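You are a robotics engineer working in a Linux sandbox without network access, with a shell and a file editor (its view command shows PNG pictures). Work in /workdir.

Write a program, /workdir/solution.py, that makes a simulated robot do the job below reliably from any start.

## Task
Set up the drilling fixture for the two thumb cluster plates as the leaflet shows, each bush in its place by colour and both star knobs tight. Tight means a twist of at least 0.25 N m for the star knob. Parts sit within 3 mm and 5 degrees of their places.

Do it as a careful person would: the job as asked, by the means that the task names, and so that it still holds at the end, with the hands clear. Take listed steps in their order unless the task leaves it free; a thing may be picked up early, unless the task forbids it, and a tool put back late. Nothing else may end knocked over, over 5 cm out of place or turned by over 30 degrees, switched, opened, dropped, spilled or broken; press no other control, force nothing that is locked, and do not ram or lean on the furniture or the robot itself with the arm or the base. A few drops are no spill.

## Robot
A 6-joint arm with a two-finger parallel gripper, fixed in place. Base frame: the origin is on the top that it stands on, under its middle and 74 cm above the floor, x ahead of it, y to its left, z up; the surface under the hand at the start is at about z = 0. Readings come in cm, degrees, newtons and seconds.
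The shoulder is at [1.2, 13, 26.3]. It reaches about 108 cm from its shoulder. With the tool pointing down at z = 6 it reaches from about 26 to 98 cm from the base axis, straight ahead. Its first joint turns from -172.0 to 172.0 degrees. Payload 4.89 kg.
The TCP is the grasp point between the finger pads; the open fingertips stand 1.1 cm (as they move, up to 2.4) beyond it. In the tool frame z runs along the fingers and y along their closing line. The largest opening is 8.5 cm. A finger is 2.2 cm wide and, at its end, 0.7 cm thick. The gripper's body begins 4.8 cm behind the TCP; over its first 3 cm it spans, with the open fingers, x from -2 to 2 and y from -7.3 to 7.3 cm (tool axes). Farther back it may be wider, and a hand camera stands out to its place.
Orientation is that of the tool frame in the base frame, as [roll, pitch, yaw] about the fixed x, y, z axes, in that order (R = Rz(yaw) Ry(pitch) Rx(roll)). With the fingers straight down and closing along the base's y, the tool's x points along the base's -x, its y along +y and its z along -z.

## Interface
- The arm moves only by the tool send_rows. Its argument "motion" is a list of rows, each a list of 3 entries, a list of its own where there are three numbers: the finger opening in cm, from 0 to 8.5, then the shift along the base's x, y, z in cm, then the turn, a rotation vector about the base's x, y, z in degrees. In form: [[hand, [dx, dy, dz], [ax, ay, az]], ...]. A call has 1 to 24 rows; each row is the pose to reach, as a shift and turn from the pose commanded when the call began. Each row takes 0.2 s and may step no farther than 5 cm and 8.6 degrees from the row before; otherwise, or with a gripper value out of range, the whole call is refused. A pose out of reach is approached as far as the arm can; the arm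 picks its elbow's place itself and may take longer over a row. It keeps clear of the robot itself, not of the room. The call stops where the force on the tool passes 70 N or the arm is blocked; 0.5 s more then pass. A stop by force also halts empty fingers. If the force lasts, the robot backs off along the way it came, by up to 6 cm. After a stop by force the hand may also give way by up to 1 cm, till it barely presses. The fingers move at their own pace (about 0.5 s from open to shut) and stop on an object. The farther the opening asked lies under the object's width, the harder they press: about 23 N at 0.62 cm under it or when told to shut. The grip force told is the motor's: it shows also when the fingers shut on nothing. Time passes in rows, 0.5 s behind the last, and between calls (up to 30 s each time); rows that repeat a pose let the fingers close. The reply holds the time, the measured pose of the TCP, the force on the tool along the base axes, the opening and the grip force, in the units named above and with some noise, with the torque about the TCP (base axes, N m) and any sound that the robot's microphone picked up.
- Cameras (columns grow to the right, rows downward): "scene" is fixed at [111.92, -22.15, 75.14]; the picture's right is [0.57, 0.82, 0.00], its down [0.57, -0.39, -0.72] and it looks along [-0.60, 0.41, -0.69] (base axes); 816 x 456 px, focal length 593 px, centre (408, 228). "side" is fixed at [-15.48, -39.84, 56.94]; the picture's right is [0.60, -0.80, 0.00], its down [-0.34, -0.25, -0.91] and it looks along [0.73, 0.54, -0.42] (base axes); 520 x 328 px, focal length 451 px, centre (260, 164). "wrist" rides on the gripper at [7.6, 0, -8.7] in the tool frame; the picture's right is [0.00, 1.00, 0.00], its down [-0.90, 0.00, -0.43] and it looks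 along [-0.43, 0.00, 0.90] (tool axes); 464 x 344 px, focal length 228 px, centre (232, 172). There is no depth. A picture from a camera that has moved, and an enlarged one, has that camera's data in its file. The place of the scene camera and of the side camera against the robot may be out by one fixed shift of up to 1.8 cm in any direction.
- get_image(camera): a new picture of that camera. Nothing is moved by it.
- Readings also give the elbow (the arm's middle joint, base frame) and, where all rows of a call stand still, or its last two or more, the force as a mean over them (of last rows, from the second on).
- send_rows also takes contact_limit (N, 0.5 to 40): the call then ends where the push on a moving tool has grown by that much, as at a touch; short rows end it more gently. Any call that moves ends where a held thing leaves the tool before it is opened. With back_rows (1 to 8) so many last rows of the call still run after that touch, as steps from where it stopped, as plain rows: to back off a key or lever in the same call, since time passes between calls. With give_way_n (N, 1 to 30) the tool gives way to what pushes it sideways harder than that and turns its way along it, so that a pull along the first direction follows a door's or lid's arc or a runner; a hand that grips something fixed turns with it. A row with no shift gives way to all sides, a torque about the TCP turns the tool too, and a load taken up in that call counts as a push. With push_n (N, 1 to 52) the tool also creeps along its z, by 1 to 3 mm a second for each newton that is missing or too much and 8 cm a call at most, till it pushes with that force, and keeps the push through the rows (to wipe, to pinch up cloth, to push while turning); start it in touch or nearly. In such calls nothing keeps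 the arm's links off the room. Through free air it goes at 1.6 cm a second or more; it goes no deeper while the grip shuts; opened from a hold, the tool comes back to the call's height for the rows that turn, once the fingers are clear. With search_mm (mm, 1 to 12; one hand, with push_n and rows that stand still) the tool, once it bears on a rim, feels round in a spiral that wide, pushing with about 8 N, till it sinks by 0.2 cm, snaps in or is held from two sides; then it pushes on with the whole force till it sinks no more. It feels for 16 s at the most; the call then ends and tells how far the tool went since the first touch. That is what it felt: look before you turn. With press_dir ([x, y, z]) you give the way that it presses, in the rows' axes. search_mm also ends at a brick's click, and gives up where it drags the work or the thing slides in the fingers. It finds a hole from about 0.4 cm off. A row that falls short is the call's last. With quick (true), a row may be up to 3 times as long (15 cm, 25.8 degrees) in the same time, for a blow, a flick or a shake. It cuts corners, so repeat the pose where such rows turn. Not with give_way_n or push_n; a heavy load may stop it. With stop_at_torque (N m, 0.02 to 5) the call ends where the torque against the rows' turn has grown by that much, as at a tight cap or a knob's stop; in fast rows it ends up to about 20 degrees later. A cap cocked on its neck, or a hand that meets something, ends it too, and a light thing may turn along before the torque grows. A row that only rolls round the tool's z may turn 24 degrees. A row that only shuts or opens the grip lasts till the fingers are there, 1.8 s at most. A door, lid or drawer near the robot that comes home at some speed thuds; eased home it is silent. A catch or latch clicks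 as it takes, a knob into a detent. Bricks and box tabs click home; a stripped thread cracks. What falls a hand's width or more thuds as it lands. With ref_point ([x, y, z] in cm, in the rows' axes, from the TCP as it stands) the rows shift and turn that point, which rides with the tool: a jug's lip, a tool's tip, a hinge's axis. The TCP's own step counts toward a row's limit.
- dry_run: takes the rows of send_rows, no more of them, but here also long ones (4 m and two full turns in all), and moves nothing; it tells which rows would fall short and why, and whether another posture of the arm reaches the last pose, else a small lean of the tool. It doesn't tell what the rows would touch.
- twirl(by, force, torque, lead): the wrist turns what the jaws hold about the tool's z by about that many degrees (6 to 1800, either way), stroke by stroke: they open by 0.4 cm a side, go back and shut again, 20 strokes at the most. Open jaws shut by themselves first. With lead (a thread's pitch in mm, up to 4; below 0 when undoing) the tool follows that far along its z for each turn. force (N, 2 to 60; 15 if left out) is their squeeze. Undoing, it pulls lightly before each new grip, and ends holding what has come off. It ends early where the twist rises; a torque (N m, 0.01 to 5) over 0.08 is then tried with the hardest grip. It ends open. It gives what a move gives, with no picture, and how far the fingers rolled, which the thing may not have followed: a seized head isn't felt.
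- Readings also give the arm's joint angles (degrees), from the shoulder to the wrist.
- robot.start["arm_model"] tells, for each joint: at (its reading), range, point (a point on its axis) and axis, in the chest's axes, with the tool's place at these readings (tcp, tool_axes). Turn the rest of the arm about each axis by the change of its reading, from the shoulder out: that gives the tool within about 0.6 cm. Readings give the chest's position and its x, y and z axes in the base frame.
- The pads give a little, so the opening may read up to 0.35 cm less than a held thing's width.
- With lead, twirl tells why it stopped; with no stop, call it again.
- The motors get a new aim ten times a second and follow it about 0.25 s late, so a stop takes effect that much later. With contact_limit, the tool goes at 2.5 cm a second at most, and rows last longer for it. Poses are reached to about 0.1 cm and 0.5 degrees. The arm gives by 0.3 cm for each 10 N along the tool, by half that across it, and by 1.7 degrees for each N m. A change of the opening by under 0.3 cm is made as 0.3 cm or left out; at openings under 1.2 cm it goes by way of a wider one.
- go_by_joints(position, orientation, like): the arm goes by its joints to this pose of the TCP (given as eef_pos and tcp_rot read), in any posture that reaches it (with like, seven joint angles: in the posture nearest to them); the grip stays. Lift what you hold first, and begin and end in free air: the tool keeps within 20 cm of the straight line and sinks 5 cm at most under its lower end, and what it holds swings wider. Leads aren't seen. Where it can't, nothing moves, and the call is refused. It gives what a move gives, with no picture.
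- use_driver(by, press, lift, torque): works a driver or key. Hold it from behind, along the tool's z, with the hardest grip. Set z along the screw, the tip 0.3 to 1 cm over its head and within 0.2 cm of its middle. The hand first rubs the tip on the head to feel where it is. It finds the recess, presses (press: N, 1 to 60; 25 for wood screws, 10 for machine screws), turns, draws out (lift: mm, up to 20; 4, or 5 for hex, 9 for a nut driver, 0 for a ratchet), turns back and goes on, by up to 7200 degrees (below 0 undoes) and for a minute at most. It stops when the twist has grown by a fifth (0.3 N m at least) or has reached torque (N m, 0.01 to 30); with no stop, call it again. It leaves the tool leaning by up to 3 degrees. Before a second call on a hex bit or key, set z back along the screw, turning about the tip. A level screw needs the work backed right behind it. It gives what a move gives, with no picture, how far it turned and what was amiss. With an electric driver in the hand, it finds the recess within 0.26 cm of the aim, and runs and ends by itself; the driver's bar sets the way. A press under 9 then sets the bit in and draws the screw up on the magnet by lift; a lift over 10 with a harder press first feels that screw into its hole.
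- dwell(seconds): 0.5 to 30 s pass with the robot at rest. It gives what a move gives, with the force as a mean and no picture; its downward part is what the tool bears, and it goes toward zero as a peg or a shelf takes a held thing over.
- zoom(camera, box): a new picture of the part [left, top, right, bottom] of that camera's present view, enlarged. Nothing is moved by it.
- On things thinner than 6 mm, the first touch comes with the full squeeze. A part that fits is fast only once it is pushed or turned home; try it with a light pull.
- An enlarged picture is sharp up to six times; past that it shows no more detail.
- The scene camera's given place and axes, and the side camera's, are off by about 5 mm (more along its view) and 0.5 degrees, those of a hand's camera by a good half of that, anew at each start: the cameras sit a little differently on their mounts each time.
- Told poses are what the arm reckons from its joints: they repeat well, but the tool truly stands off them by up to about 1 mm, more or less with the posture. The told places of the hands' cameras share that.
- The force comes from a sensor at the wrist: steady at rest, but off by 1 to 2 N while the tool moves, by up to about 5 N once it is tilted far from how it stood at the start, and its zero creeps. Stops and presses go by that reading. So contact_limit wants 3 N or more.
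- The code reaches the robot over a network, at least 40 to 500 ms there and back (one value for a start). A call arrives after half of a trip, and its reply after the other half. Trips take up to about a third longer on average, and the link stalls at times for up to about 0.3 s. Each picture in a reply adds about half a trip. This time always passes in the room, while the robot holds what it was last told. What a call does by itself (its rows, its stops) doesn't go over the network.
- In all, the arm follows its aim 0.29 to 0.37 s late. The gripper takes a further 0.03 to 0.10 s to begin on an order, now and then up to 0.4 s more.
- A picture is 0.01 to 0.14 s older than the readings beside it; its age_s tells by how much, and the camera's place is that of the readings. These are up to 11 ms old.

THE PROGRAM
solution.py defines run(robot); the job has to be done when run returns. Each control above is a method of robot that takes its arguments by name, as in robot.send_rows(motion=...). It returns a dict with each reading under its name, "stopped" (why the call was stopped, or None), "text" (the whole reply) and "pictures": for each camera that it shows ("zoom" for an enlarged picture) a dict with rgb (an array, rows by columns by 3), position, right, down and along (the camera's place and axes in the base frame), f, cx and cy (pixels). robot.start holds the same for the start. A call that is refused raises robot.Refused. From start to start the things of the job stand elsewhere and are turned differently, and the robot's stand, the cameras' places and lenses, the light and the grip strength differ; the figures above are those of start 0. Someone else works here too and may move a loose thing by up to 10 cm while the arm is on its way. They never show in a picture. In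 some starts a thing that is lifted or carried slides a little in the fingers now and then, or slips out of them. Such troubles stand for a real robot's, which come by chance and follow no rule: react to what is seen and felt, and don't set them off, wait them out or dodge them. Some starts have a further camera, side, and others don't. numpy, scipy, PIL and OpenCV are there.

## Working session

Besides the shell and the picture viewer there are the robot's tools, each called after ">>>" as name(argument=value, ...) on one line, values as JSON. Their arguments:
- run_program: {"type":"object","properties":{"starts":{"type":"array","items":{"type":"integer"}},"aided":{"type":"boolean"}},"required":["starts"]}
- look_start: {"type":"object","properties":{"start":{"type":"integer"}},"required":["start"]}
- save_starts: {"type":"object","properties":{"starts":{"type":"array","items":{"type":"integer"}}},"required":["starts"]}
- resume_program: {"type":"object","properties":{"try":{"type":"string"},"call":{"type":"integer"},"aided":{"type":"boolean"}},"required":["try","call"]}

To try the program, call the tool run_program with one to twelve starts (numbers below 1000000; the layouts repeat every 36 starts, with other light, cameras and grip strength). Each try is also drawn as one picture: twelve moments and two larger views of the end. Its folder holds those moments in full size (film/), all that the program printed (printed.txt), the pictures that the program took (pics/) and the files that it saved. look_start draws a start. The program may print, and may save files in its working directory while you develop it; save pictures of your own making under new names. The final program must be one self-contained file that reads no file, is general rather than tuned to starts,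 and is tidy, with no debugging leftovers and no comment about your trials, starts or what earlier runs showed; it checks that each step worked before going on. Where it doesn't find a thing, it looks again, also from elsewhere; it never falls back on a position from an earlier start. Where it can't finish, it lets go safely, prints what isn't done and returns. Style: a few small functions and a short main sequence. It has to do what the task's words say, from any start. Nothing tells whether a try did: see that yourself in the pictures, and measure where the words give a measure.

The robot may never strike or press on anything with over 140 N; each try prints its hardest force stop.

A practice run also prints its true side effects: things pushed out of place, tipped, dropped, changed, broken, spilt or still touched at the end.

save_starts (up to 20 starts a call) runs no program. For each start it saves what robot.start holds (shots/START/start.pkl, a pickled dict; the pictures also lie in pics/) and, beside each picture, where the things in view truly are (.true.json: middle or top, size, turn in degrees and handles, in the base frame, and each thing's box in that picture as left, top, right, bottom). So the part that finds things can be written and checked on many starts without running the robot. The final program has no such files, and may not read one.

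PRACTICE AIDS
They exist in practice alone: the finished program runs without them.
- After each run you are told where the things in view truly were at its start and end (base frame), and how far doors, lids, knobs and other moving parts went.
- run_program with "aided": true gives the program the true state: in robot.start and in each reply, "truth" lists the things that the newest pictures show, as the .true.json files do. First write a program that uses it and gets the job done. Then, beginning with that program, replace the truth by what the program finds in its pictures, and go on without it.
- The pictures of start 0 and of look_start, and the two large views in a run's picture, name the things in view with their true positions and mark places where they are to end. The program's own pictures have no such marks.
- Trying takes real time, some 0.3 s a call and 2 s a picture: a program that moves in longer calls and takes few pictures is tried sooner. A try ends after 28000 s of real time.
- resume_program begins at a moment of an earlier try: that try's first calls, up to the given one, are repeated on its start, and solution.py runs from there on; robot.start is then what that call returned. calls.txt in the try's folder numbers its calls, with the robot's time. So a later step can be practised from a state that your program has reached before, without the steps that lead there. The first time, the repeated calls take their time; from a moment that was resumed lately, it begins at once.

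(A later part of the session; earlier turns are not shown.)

>>> run_program(starts=[10,13,6])

```text
start 10: the program ran to its end; ended at 812 s after 456 calls; force stops 0; side effects: none; picture: runs/011_start10/film.png
truly, at the start (base frame, cm): backing board middle [44.1, 14.6, 0.5], turned -140.0 degrees; thumb cluster plate middle [20.6, 22.4, 1.6], turned -13.0 degrees; thumb cluster plate middle [22.5, 31.4, 1.6], turned -11.0 degrees; drill template middle [59.8, 38.4, 0.5], turned -4.0 degrees; wide drill bush middle [72.1, 15.8, 1.0], turned -146.0 degrees; narrow drill bush middle [77.0, 14.1, 1.0], turned -19.0 degrees; narrow drill bush middle [86.4, 19.1, 1.0], turned -78.0 degrees; wide drill bush middle [82.4, 17.9, 1.0], turned 102.0 degrees; locating pin middle [70.0, 29.7, 3.0], turned 0.0 degrees; clamp strap middle [37.2, 37.8, 0.5], turned -168.0 degrees; clamp washer middle [78.0, 29.7, 2.2], turned 0.0 degrees; locating pin middle [74.0, 29.7, 3.0], turned 0.0 degrees; clamp strap middle [70.2, 51.0, 0.5], turned -30.0 degrees; clamp washer middle [82.0, 29.7, 2.2], turned 0.0 degrees; star knob middle [74.2, 37.3, 1.3], turned 29.0 degrees; star knob middle [86.0, 43.0, 1.3], turned 128.0 degrees
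truly, at the end (base frame, cm): backing board middle [50.0, 28.4, 2.3], turned 0.0 degrees; thumb cluster plate middle [50.0, 28.4, 3.2], turned 0.0 degrees; thumb cluster plate middle [50.0, 28.4, 2.9], turned 0.0 degrees; drill template middle [49.9, 28.4, 3.8], turned -1.0 degrees; wide drill bush middle [46.2, 27.2, 4.4], turned -161.0 degrees; narrow drill bush middle [48.5, 29.7, 4.4], turned -3.0 degrees; narrow drill bush middle [50.7, 27.1, 4.4], turned 12.0 degrees; wide drill bush middle [52.9, 29.6, 4.4], turned 101.0 degrees; locating pin middle [44.3, 29.9, 2.8], turned 11.0 degrees; clamp strap middle [40.2, 28.6, 4.8], turned -180.0 degrees; clamp washer middle [40.2, 28.6, 5.5], turned -1.0 degrees; locating pin middle [55.3, 27.1, 2.8], turned 11.0 degrees; clamp strap middle [59.9, 28.5, 4.8], turned 0.0 degrees; clamp washer middle [59.8, 28.5, 5.5], turned 0.0 degrees; star knob middle [40.2, 28.5, 7.4], turned 55.0 degrees; star knob middle [86.0, 43.0, 1.3], turned 128.0 degrees
Trying again: the drill template is no longer where it was.
Trying again: no clear way.
Trying again: no clear way.
Trying again: no clear way.
Trying again: no clear way.
Trying again: no clear way.
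Trying again: no clear way.
Stopped: the star knob could not be fitted. Not fitted: star knob.
t=812

start 13: the program ran to its end; ended at 633 s after 391 calls; force stops 0; side effects: none; picture: runs/011_start13/film.png
truly, at the start (base frame, cm): backing board middle [52.0, 5.2, 0.5], turned 114.0 degrees; thumb cluster plate middle [31.2, 10.6, 1.6], turned -57.0 degrees; thumb cluster plate middle [38.8, 15.8, 1.6], turned -55.0 degrees; drill template middle [66.9, -10.7, 0.5], turned -50.0 degrees; wide drill bush middle [66.7, -30.9, 1.6], turned -45.0 degrees; narrow drill bush middle [40.8, -29.4, 1.0], turned -114.0 degrees; narrow drill bush middle [57.3, -37.0, 1.0], turned 100.0 degrees; wide drill bush middle [61.1, -42.5, 1.0], turned 130.0 degrees; locating pin middle [67.0, -24.9, 3.0], turned -45.0 degrees; clamp strap middle [50.6, -27.2, 0.5], turned -154.0 degrees; clamp washer middle [72.6, -30.6, 2.2], turned -45.0 degrees; locating pin middle [69.8, -27.8, 3.0], turned -45.0 degrees; clamp strap middle [84.1, -21.4, 0.5], turned 18.0 degrees; clamp washer middle [75.5, -33.4, 2.2], turned -45.0 degrees; star knob middle [76.9, -24.8, 1.3], turned -54.0 degrees; star knob middle [92.9, -18.7, 1.3], turned -167.0 degrees
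truly, at the end (base frame, cm): backing board middle [51.9, -11.7, 2.3], turned -45.0 degrees; thumb cluster plate middle [52.0, -11.7, 3.2], turned -45.0 degrees; thumb cluster plate middle [52.0, -11.7, 2.9], turned -45.0 degrees; drill template middle [52.0, -11.7, 3.8], turned -45.0 degrees; wide drill bush middle [48.5, -10.1, 4.4], turned -61.0 degrees; narrow drill bush middle [51.8, -9.8, 4.4], turned -84.0 degrees; narrow drill bush middle [51.6, -13.2, 4.4], turned -170.0 degrees; wide drill bush middle [55.0, -12.9, 4.4], turned 130.0 degrees; locating pin middle [49.0, -6.7, 2.8], turned -44.0 degrees; clamp strap middle [45.0, -4.8, 4.8], turned 135.0 degrees; clamp washer middle [45.0, -4.8, 5.5], turned -45.0 degrees; locating pin middle [54.9, -16.4, 2.8], turned -44.0 degrees; clamp strap middle [58.9, -18.6, 4.8], turned -45.0 degrees; clamp washer middle [58.9, -18.6, 5.5], turned -45.0 degrees; star knob middle [45.0, -4.7, 7.4], turned 0.0 degrees; star knob middle [58.9, -18.6, 7.4], turned -120.0 degrees
t=633

start 6: the program ran to its end; ended at 395 s after 327 calls; force stops 0; side effects: none; picture: runs/011_start6/film.png
truly, at the start (base frame, cm): backing board middle [45.7, 40.4, 0.5], turned -5.0 degrees; thumb cluster plate middle [29.3, 18.0, 1.6], turned 3.0 degrees; thumb cluster plate middle [28.7, 27.2, 1.6], turned 5.0 degrees; drill template middle [72.9, 41.3, 0.5], turned 6.0 degrees; wide drill bush middle [70.1, 19.4, 1.0], turned -131.0 degrees; narrow drill bush middle [80.8, 34.8, 1.0], turned 47.0 degrees; narrow drill bush middle [82.3, 10.5, 1.0], turned 173.0 degrees; wide drill bush middle [90.0, 15.7, 1.0], turned 151.0 degrees; locating pin middle [79.9, 29.7, 3.0], turned 0.0 degrees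; clamp strap middle [63.2, 3.8, 0.5], turned 50.0 degrees; clamp washer middle [87.9, 29.7, 2.2], turned 0.0 degrees; locating pin middle [83.9, 29.7, 3.0], turned 0.0 degrees; clamp strap middle [61.7, 17.7, 0.5], turned -117.0 degrees; clamp washer middle [91.9, 29.7, 2.2], turned 0.0 degrees; star knob middle [85.7, 52.0, 1.3], turned -134.0 degrees; star knob middle [93.0, 49.5, 1.3], turned -178.0 degrees
truly, at the end (base frame, cm): backing board middle [59.5, 32.7, 2.3], turned -17.0 degrees; thumb cluster plate middle [29.3, 18.0, 1.6], turned 3.0 degrees; thumb cluster plate middle [28.7, 27.2, 1.6], turned 5.0 degrees; drill template middle [72.9, 41.3, 0.5], turned 6.0 degrees; wide drill bush middle [70.1, 19.4, 1.0], turned -131.0 degrees; narrow drill bush middle [80.8, 34.8, 1.0], turned 47.0 degrees; narrow drill bush middle [82.3, 10.5, 1.0], turned 173.0 degrees; wide drill bush middle [90.0, 15.7, 1.0], turned 151.0 degrees; locating pin middle [54.3, 29.9, 2.8], turned 1.0 degrees; clamp strap middle [63.2, 3.8, 0.5], turned 50.0 degrees; clamp washer middle [87.9, 29.7, 2.2], turned 0.0 degrees; locating pin middle [65.3, 27.2, 2.8], turned 1.0 degrees; clamp strap middle [61.7, 17.7, 0.5], turned -117.0 degrees; clamp washer middle [91.9, 29.7, 2.2], turned 0.0 degrees; star knob middle [85.7, 52.0, 1.3], turned -134.0 degrees; star knob middle [93.0, 49.5, 1.3], turned -178.0 degrees
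Trying again: a move was stopped (stopped in row 7: the held thing left the tool; the commanded pose is now the measured one).
Trying again: no backing board was found that can be taken.
Trying again: no backing board was found that can be taken.
Trying again: no backing board was found that can be taken.
Trying again: no backing board was found that can be taken.
Trying again: no backing board was found that can be taken.
Stopped: the backing board could not be fitted. Not fitted: backing board, thumb cluster plate, thumb cluster plate, drill template, gold bush, gold bush, black bush, black bush, clamp strap, clamp strap, clamp washer, clamp washer, star knob, star knob.
t=395
```

```bash
cd /workdir; ls; ls dev; cat dev/mk.sh; wc -l dev/p[0-9]_*.py dev/dbg.py; ls runs | tail -20
```

```text
dev
leaf.py
montage.py
pics
runs
shots
solution.py
start0
tr.py
c1.py
c10.py
c11.py
c12.py
c13.py
c14.py
c15.py
c16.py
c17.py
c18.py
c19.py
c2.py
c3.py
c4.py
c5.py
c6.py
c7.py
c8.py
c9.py
cal.pkl
dbg.py
devlib.py
e0.npy
e1.py
e2.py
e3.py
e4.py
m1.py
m2.py
m3.py
m4.py
m5.py
meas.py
mk.sh
p1_arm.py
p2_pic.py
p3_parts.py
p4_see.py
p5_bench.py
p6_plan.py
p7_do.py
p9_main.py
x0.py
#!/bin/bash
cd /workdir/dev
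cat p[0-9]_*.py > /tmp/final.py
if [ "$1" = final ]; then cp /tmp/final.py ../solution.py; else cat /tmp/final.py dbg.py $2 > ../solution.py; fi
python3 -c "import ast;ast.parse(open('/workdir/solution.py').read())"; wc -l /tmp/final.py; python3 --version
  182 dev/p1_arm.py
  145 dev/p2_pic.py
  128 dev/p3_parts.py
  182 dev/p4_see.py
  132 dev/p5_bench.py
  143 dev/p6_plan.py
  262 dev/p7_do.py
   39 dev/p9_main.py
   61 dev/dbg.py
 1274 total
005_start0
006_start0
007_start0
008_start12
008_start14
008_start2
009_start10
009_start13
009_start16
009_start17
009_start4
009_start5
009_start6
009_start8
010_start0
010_start12
010_start2
011_start10
011_start13
011_start6
```

```bash
cd /workdir/dev; cat p1_arm.py p2_pic.py p3_parts.py
```

```text
"""Sets up the drilling fixture for the two thumb cluster plates, as its leaflet shows.

Lengths are in cm, angles in degrees, poses are 4x4 matrices. The fixture's frame has x along
the base, y toward the leaflet and z = 0 on the bench. A part's frame lies under its middle.
"""
from functools import cache
from itertools import product

import cv2
import numpy as np
from scipy.ndimage import map_coordinates
from scipy.optimize import least_squares
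from scipy.spatial.transform import Rotation


class Trouble(Exception):
    """A step did not work."""


# ---------------------------------------------------------------- geometry

def frame(x=0.0, y=0.0, z=0.0, yaw=0.0, pitch=0.0):
    a, b = np.radians([yaw, pitch])
    ca, sa, cb, sb = np.cos(a), np.sin(a), np.cos(b), np.sin(b)
    return np.array([[ca * cb, -sa, ca * sb, x], [sa * cb, ca, sa * sb, y],
                     [-sb, 0, cb, z], [0, 0, 0, 1.0]])


def twist(shift, turn):
    pose = np.eye(4)
    pose[:3, :3] = Rotation.from_rotvec(turn, degrees=True).as_matrix()
    pose[:3, 3] = shift
    return pose


def turn_of(pose):
    return Rotation.from_matrix(pose[:3, :3]).as_rotvec(degrees=True)


def inv(pose):
    return np.linalg.inv(pose)


def apply(pose, points):
    return np.asarray(points, float) @ pose[:3, :3].T + pose[:3, 3]


def raised(pose, height):
    return frame(z=height) @ pose


def at_height(pose, z):
    return raised(pose, z - pose[2, 3])


def length(vectors):
    return np.linalg.norm(vectors, axis=-1)


def unit(vectors):
    return vectors / np.maximum(length(vectors), 1e-9)[..., None]


def wrap(angle, period=360.0):
    return (angle + period / 2) % period - period / 2


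def bearing(vector):
    return np.degrees(np.arctan2(vector[1], vector[0]))


def apart(a, b):
    return length(a[:2, 3] - b[:2, 3])


def tilt_of(pose):
    return np.degrees(np.arccos(np.clip(pose[2, 2], -1, 1)))


# ---------------------------------------------------------------- the arm

DOWN = np.diag([-1.0, 1.0, -1.0, 1.0])
SHOULDER = np.array([6.0, 0.0, 26.3])
UPPER_ARM, FOREARM, WRIST_ASIDE, WRIST_LINK, HAND_LENGTH = 42.5, 39.2, 13.35, 10.0, 24.2
CAMERA_MOUNT = np.array([[0, -0.9028, -0.4301, 7.644], [1, 0, 0, 0.0],
                         [0, -0.4301, 0.9028, -8.6], [0, 0, 0, 1]])
MAX_OPENING = 8.5


def tip_reach(opening):
    """How far the fingertips stand beyond the TCP."""
    return np.interp(opening, [0, 1, 2, 3, 4, 5.6, 7, 8.5],
                     [2.39, 2.42, 2.41, 2.36, 2.23, 1.97, 1.61, 1.09])


def posture(tool):
    """The arm's heading, its stretch from shoulder to wrist, and the last joint's angle."""
    wrist = tool[:3, 3] - HAND_LENGTH * tool[:3, 2] - SHOULDER
    aside = np.degrees(np.arcsin(min(1.0, WRIST_ASIDE / length(wrist[:2]))))
    heading = bearing(wrist) - aside
    ahead, left = frame(yaw=heading)[:3, :2].T
    link = unit(np.cross(left, tool[:3, 2]))
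    joint = wrist + WRIST_LINK * link
    roll = bearing([tool[:3, 1] @ np.cross(tool[:3, 2], link), -tool[:3, 1] @ link])
    return heading, np.hypot(joint @ ahead, joint[2]), roll


def in_reach(tool, spare=0.5):
    _, stretch, roll = posture(tool)
    return 14.8 < stretch < UPPER_ARM + FOREARM - spare and abs(roll) < 170


def coordinates(tool):
    """Position, lean and yaw; the yaw is counted on so that the last joint stays in range."""
    axis = np.cross([0, 0, -1.0], tool[:3, 2])
    lean = unit(axis) * tilt_of(tool @ DOWN)
    yaw = bearing((twist(np.zeros(3), -lean) @ tool @ DOWN)[:, 0])
    heading, _, roll = posture(tool)
    return np.r_[tool[:3, 3], lean, heading - roll + wrap(yaw - heading + roll)]


def from_coordinates(c):
    return twist(c[:3], c[3:6]) @ frame(yaw=c[6]) @ DOWN


def rows_through(poses, step, turn=8.2):
    """Poses at most one row apart, from the first of these through the others."""
    rows = []
    for a, b in zip(poses, poses[1:]):
        a, b = coordinates(a), coordinates(b)
        d = b - a
        count = max(1, int(np.ceil(max(length(d[:3]) / step, length(d[3:]) / turn))))
        rows += [from_coordinates(a + d * (i + 1) / count) for i in range(count)]
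    return rows


class Arm:
    """Moves the arm by absolute poses, and keeps its latest readings."""

    def __init__(self, robot):
        self.robot = robot
        self.read(robot.start)
        self.opening = min(MAX_OPENING, self.width)

    def read(self, reply):
        turn = Rotation.from_euler("xyz", reply["tcp_rot"], degrees=True)
        self.pose = twist(reply["eef_pos"], turn.as_rotvec(degrees=True))
        self.width, self.text = reply["gripper_width"], reply.get("text", "")
        return reply.get("stopped")

    def motion(self, poses):
        return [[float(self.opening), (p[:3, 3] - self.pose[:3, 3]).tolist(),
                 turn_of(p @ inv(self.pose)).tolist()] for p in poses]

    def send(self, rows, **options):
        return self.read(self.robot.send_rows(motion=self.motion(rows), **options))

    def glide(self, goal, step, **options):
        """Goes straight to a pose; returns why it stopped on the way, if it did."""
        for _ in range(8):
            rows = rows_through([self.pose, goal], step)
            batch = rows[:20] if len(rows) > 22 else rows + rows[-1:]
            stopped = self.send(batch, **options)
            if stopped or "out of reach" in self.text:
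                return stopped or "out of reach"
            if len(rows) <= 22:
                return None
        return "no headway"

    def move(self, goal, step=4.8):
        stopped = self.glide(goal, step)
        if stopped:
            raise Trouble(f"a move was stopped ({stopped})")

    def grip(self, opening):
        self.opening = min(MAX_OPENING, opening)
        self.send([self.pose] * 2)

    def can_follow(self, *poses):
        """Asks the robot whether it gets through these poses."""
        rows = rows_through([self.pose, *poses], 60.0, 90.0)
        return "fall short" not in self.robot.dry_run(motion=self.motion(rows[:24]))["text"]

# ---------------------------------------------------------------- pictures

FOCAL, PICTURE = 227.5, np.array([464, 344])
CLEAR_ROWS = 205            # above this row the open fingers hide nothing


def sample(image, pixels):
    return cv2.remap(image, pixels.astype(np.float32), None, cv2.INTER_LINEAR,
                     borderMode=cv2.BORDER_REPLICATE)


class Picture:
    """A picture of the hand camera, with the tool's pose and opening at that moment."""

    def __init__(self, data, opening, mount_error):
        self.rgb = data["rgb"].astype(np.float32)
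        self.smooth = cv2.GaussianBlur(np.sqrt(self.rgb), (0, 0), 0.9)
        self.grain = 0.04 + 2.5 * np.median(length(self.smooth[::4, 1::4] - self.smooth[::4, ::4]))
        self.focal, self.centre = data["f"], np.array([data["cx"], data["cy"]]) - 0.5
        axes = Rotation.from_matrix(np.array([data["right"], data["down"], data["along"]]).T)
        self.told = twist(data["position"], axes.as_rotvec(degrees=True))
        self.tool = self.told @ inv(CAMERA_MOUNT)
        self.opening = opening
        self.correct(mount_error)

    def correct(self, mount_error):
        self.camera = self.told @ mount_error
        self.eye, self.to_camera = self.camera[:3, 3], inv(self.camera)

    def pixels(self, points):
        v = apply(self.to_camera, points)
        return v[..., :2] / np.maximum(v[..., 2:], 1e-3) * self.focal + self.centre

    def inside(self, pixels, margin=1):
        size = np.array(self.rgb.shape[1::-1])
        return ((pixels >= margin) & (pixels <= size - 1 - margin)).all(-1)

    def shifted(self, point, z):
        """The point at height z that is seen where this one is."""
        return self.eye + (point - self.eye) * (z - self.eye[2]) / (point[2] - self.eye[2])

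    def colours(self, points):
        return sample(self.rgb, self.pixels(points).reshape(-1, points.shape[-2], 2)).reshape(points.shape)


class Camera:
    """The hand camera, with the error of its mount and the bench's colour in this light."""

    def __init__(self, arm):
        self.arm, self.error, self.bench = arm, np.eye(4), None

    def take(self, *box):
        reply = self.arm.robot.zoom(camera="wrist", box=[float(side) for side in box])
        return Picture(reply["pictures"]["zoom"], self.arm.width, self.error)

    def ahead(self):
        return self.take(94, 0, 370, CLEAR_ROWS)

    def wide(self):
        return [self.take(0, 0, 276, CLEAR_ROWS), self.take(188, 0, 464, CLEAR_ROWS)]

    def close_up(self, kind, pose):
        """A picture that is enlarged to this part and a margin round it."""
        points = apply(inv(self.arm.pose @ CAMERA_MOUNT @ self.error) @ pose, kind.hull)
        pixels = points[:, :2] / points[:, 2:] * FOCAL + PICTURE / 2
        size = (np.ptp(pixels, axis=0) + 3.0 * FOCAL / points[:, 2].mean()) / PICTURE
        half = PICTURE / 2 * np.clip(size.max(), 0.25, 1)
        middle = np.clip((pixels.min(0) + pixels.max(0)) / 2, half, PICTURE - half)
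        return self.take(*(middle - half), *(middle + half))


def viewpoint(point, distance, yaw, lean):
    """The tool's pose from which the camera has this point amid its clear rows."""
    tool = frame(yaw=yaw, pitch=lean) @ DOWN
    sight = unit(np.array([0, (CLEAR_ROWS - PICTURE[1]) / 2 / FOCAL, 1]))
    return frame(*(point - apply(tool @ CAMERA_MOUNT, distance * sight))) @ tool


def bench_colour(pictures):
    """The logarithm of the blue bench's colour in this light."""
    c = np.log(np.vstack([p.rgb[::3, ::3].reshape(-1, 3) for p in pictures]) + 4)
    blue = c[:, 2] - c[:, 0]
    return np.median(c[(blue > 0.22) & (blue < 0.9) & (c[:, 1] > 3.8)], axis=0)


def colour_classes(rgb, bench):
    """How well each colour fits each class, from 0 to 1; the bench serves as the reference."""
    def over(value, limit, soft):
        return np.clip((value - limit) / soft + 0.5, 0, 1)
    red, green, blue = np.moveaxis(np.log(rgb + 4) - bench, -1, 0)
    warm = (red - blue) / (bench[2] - bench[0])         # 0 on the bench, 1 on neutral grey
    olive = green - (red + blue) / 2
    neutral = 1 - over(warm, 1.55, 0.3)
    dark = neutral * np.maximum(over(warm, 0.28, 0.2) * over(-green, 0.36, 0.2),
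                                over(-green, 0.85, 0.3))
    coloured = (1 - neutral) * (1 - over(-green, 1.7, 0.4))
    yellow = coloured * over(olive, 0.115, 0.05)
    crimson = coloured * over(-olive, 0.17, 0.1)
    grey = neutral * over(warm, 0.48, 0.25) * (1 - dark)
    return {"dark": dark, "grey": grey, "yellow": yellow, "red": crimson,
            "gold": np.maximum(yellow, over(warm, 1.15, 0.2) * over(green, 0.3, 0.2)),
            "wood": np.clip(coloured - yellow - crimson, 0, 1),
            "bench": np.clip(neutral - dark - grey, 0, 1)}


class TopView:
    """Pictures laid flat on a level plane, and sorted into colour classes."""

    def __init__(self, pictures, bench, centre, size, scale):
        self.pictures, self.pose, self.scale = pictures, centre, scale
        self.size = np.round(np.array(size) * scale).astype(int)
        points = self.points(np.stack(np.meshgrid(*map(np.arange, self.size)), -1))
        self.rgb = np.zeros(points.shape, np.float32)
        self.source = np.full(points.shape[:2], -1)
        steepest = np.full(points.shape[:2], 0.55)
        for i, picture in enumerate(pictures):
            steep = unit(picture.eye - points)[..., 2]
            take = picture.inside(picture.pixels(points)) & (steep > steepest)
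            self.rgb[take] = picture.colours(points)[take]
            self.source[take], steepest[take] = i, steep[take]
        self.seen = (self.source >= 0).astype(np.float32)
        classes = colour_classes(cv2.GaussianBlur(self.rgb, (0, 0), 0.7), bench)
        self.classes = {name: (c * self.seen).astype(np.float32) for name, c in classes.items()}

    def points(self, cells):
        xy = (np.asarray(cells) - (self.size - 1) / 2) / self.scale
        return apply(self.pose, np.concatenate([xy, np.zeros_like(xy[..., :1])], -1))

    def cells(self, points):
        return apply(inv(self.pose), points)[..., :2] * self.scale + (self.size - 1) / 2


    def share(self, colour, point, radius):
        """How much of the surroundings of this point has this colour."""
        spots = self.cells(point + np.c_[ring(radius), np.zeros(len(ring(radius)))])
        return float(sample(self.classes[colour], spots[None]).mean())

    def shows(self, points):
        cells = self.cells(points)
        return bool(((cells > 0) & (cells < self.size - 1)).all() and sample(self.seen, cells[None]).all())

    def picture_at(self, point):
        column, row = np.round(self.cells(point)).astype(int)
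        return self.pictures[self.source[row, column]] if self.shows(point[None]) else None

# ---------------------------------------------------------------- the parts

def ring(radius, x=0.0, y=0.0):
    angles = np.linspace(0, 2 * np.pi, 48 if np.max(radius) > 0.7 else 24, endpoint=False)
    return np.c_[x + radius * np.cos(angles), y + radius * np.sin(angles)]


def oblong(long, wide, corner, x=0.0, y=0.0, spacing=0.25):
    """The outline of a rectangle with round corners, anticlockwise."""
    points = []
    for i, (sx, sy) in enumerate([(1, 1), (-1, 1), (-1, -1), (1, -1)]):
        angles = np.radians(90 * i + np.linspace(0, 90, 5))
        points += list(np.c_[sx * (long / 2 - corner) + corner * np.cos(angles),
                             sy * (wide / 2 - corner) + corner * np.sin(angles)])
    points = np.array(points + points[:1])
    run = np.r_[0, np.cumsum(length(np.diff(points, axis=0)))]
    at = np.linspace(0, run[-1], int(run[-1] / spacing), endpoint=False)
    return np.c_[x + np.interp(at, run, points[:, 0]), y + np.interp(at, run, points[:, 1])]


def star():
    angles = np.arange(0, 360, 3.0)
    radius = np.interp(abs(wrap(angles, 60)), [9, 12, 15, 18, 21, 24, 30],
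                       [2.0, 1.965, 1.865, 1.755, 1.686, 1.641, 1.611])
    return radius[:, None] * np.c_[np.cos(np.radians(angles)), np.sin(np.radians(angles))]


def surface(solids, spacing=0.35):
    """Points all over the walls and tops of some upright prisms."""
    points = []
    for outline, bottom, top in solids:
        for z in np.linspace(bottom, top, int((top - bottom) / 0.6) + 2):
            points += [(x, y, z) for x, y in outline]
        polygon = outline.astype(np.float32)
        grid = product(*(np.arange(a, b, spacing) for a, b in zip(outline.min(0), outline.max(0))))
        points += [(x, y, top) for x, y in grid if cv2.pointPolygonTest(polygon, (x, y), False) > 0]
    return np.array(points)


def sheet(corner, side, other_side, spacing=0.7):
    """Points all over a parallelogram."""
    u, v = (np.linspace(0, 1, int(length(np.array(s)) / spacing) + 2) for s in (side, other_side))
    return corner + np.array(list(product(u, v))) @ np.array([side, other_side])


class Kind:
    """A kind of part: stacked prisms (outline, bottom, top) and the holes in its top face.

    order: the order of its symmetry about z, 0 for a round part
    sides: how it can be gripped: the fingers' turn, their opening, the side's half length
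    flank: the heights between which the pads should bear
    tilts: the other tilts at which it can come to rest
    """

    def __init__(self, name, colour, solids, holes, order, sides=(), flank=None, tilts=()):
        self.name, self.colour, self.solids, self.holes = name, colour, solids, holes
        self.order, self.sides, self.flank, self.tilts = order, sides, flank, tilts
        self.height = solids[-1][2]
        self.middle = np.array([0, 0, self.height / 2])
        self.outline = max((s[0] for s in solids), key=lambda o: length(o).max())
        self.half, self.radius = self.outline.max(0), length(self.outline).max()
        self.hull = np.vstack([np.c_[o, np.full(len(o), z)] for o, *zs in solids for z in zs])
        self.skin = surface(solids)
        self.marks = [(hole, self.height) for hole in holes]


class Part:
    """A part on the bench, or one in the hand: then with its pose in the tool's frame."""

    def __init__(self, kind, pose, width=0.0):
        self.kind, self.pose, self.width = kind, pose, width
        self.middle = apply(pose, kind.middle)


PIN_HOLES = [(-5.6, 1.4), (5.4, -1.3)]
GOLD_HOLES = [(-3.6, -1.3), (3.0, 1.3)]
BLACK_HOLES = [(-1.4, 1.3), (0.8, -1.3)]
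KEY_HOLES = [(-3.5, 1.0), (-1.4, -0.9), (0.8, 1.0), (3.0, -0.9), (5.5, 1.2)]
STUDS = [(-9.8, 0.0), (9.8, 0.0)]
RACK_SPOTS = list(product((-6, -2, 2, 6), (-2.2, 2.2)))
BASE_TOP, STUD_TOP, PIN_TOP, PITCH_MM = 1.7, 6.8, 5.4, 1.25

BASE = Kind("fixture base", "grey", [(oblong(27.2, 9.6, 0.5), 0, BASE_TOP)],
            [ring(0.53, *p) for p in PIN_HOLES], 1)
BASE.marks += [(ring(0.31, *p), STUD_TOP) for p in STUDS]
BASE.skin = surface(BASE.solids + [(ring(0.4, *p), BASE_TOP, STUD_TOP) for p in STUDS]
                    + [(oblong(1.5, 3.2, 0.1, x, 0), BASE_TOP, 4.9) for x in (-12.4, 12.4)]
                    + [(ring(0.7, *p), BASE_TOP, 2.3) for p in product((-12.3, 12.3), (-3.6, 3.6))])
RACK = Kind("rack", "wood", [(oblong(16.0, 8.4, 0.5), 0, 1.4)], [], 2)
PLATE_STAND = surface([(oblong(1.2, 9.0, 0.1, x, 0), -1.4, 0) for x in (-4.5, 4.5)])

LONG_SIDES = [(0, 5.6, 7), (180, 5.6, 7)]
PIN = Kind("locating pin", "grey", [(ring(0.5), 0.15, 4.3), (ring(0.35), 4.79, 4.8)], [],
           0, [(0, 1.0, 0)], (2.6, 4.2), (90,))
BOARD = Kind("backing board", "wood", [(oblong(15.6, 5.6, 0.05), 0, 0.9)],
             [ring(0.54, *p) for p in PIN_HOLES], 1, LONG_SIDES, (0, 0.9))
PLATE = Kind("thumb cluster plate", "grey", [(oblong(15.6, 5.6, 0.8), 0, 0.3)],
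             [ring(0.54, *p) for p in PIN_HOLES] + [oblong(1.4, 1.4, 0.02, *p) for p in KEY_HOLES],
             1, LONG_SIDES, (-0.25, 0.3))
TEMPLATE = Kind("drill template", "red", [(oblong(15.6, 5.6, 0.4), 0, 1.0)],
                [ring(0.54, *p) for p in PIN_HOLES]
                + [ring(0.62, *p) for p in GOLD_HOLES + BLACK_HOLES], 1, LONG_SIDES, (0, 1.0))
BUSH_BODY = [(ring(0.56), 0.1, 1.0), (ring(0.975), 1.0, 1.9)]
BUSH_GRIP = 0, [(0, 1.95, 0)], (0.85, 1.9), (63, 90)
GOLD_BUSH = Kind("gold bush", "gold", BUSH_BODY, [ring(0.39)], *BUSH_GRIP)
BLACK_BUSH = Kind("black bush", "dark", BUSH_BODY, [ring(0.29)], *BUSH_GRIP)
STRAP = Kind("clamp strap", "dark", [(oblong(6.4, 2.2, 0.3, spacing=0.2), 0, 1.0)], [ring(0.49)],
             2, [(0, 2.2, 2.8), (90, 6.4, 0.8)], (0, 1.0))
WASHER = Kind("clamp washer", "grey", [(ring(1.125), 0, 0.4)], [ring(0.44)],
              0, [(0, 2.25, 0)], (-0.2, 0.4))
KNOB = Kind("star knob", "yellow", [(ring(1.1), 0, 1.3), (star(), 1.3, 2.6)], [],
            6, [(0, 3.75, 0.72)], (1.2, 2.6))
KINDS = [TEMPLATE, BOARD, PLATE, KNOB, STRAP, GOLD_BUSH, BLACK_BUSH, WASHER, PIN]
FOOT_ON_RACK = {PIN: 0.6, GOLD_BUSH: 0.6, BLACK_BUSH: 0.6, WASHER: 2.0}

# The leaflet's steps: the part, the places, its foot's height there, and the height of the
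# pin, stud or rim that its foot meets on the way down.
LEAFLET = [(PIN, PIN_HOLES, 0.6, BASE_TOP),
           (BOARD, [(0, 0)], BASE_TOP, PIN_TOP),
           (PLATE, [(0, 0)], 2.6, PIN_TOP),
           (PLATE, [(0, 0)], 2.9, PIN_TOP),
           (TEMPLATE, [(0, 0)], 3.2, PIN_TOP),
           (GOLD_BUSH, GOLD_HOLES, 3.2, 4.2),
           (BLACK_BUSH, BLACK_HOLES, 3.2, 4.2),
           (STRAP, STUDS, 4.2, STUD_TOP),
           (WASHER, STUDS, 5.2, STUD_TOP),
           (KNOB, STUDS, 5.6, STUD_TOP)]
```

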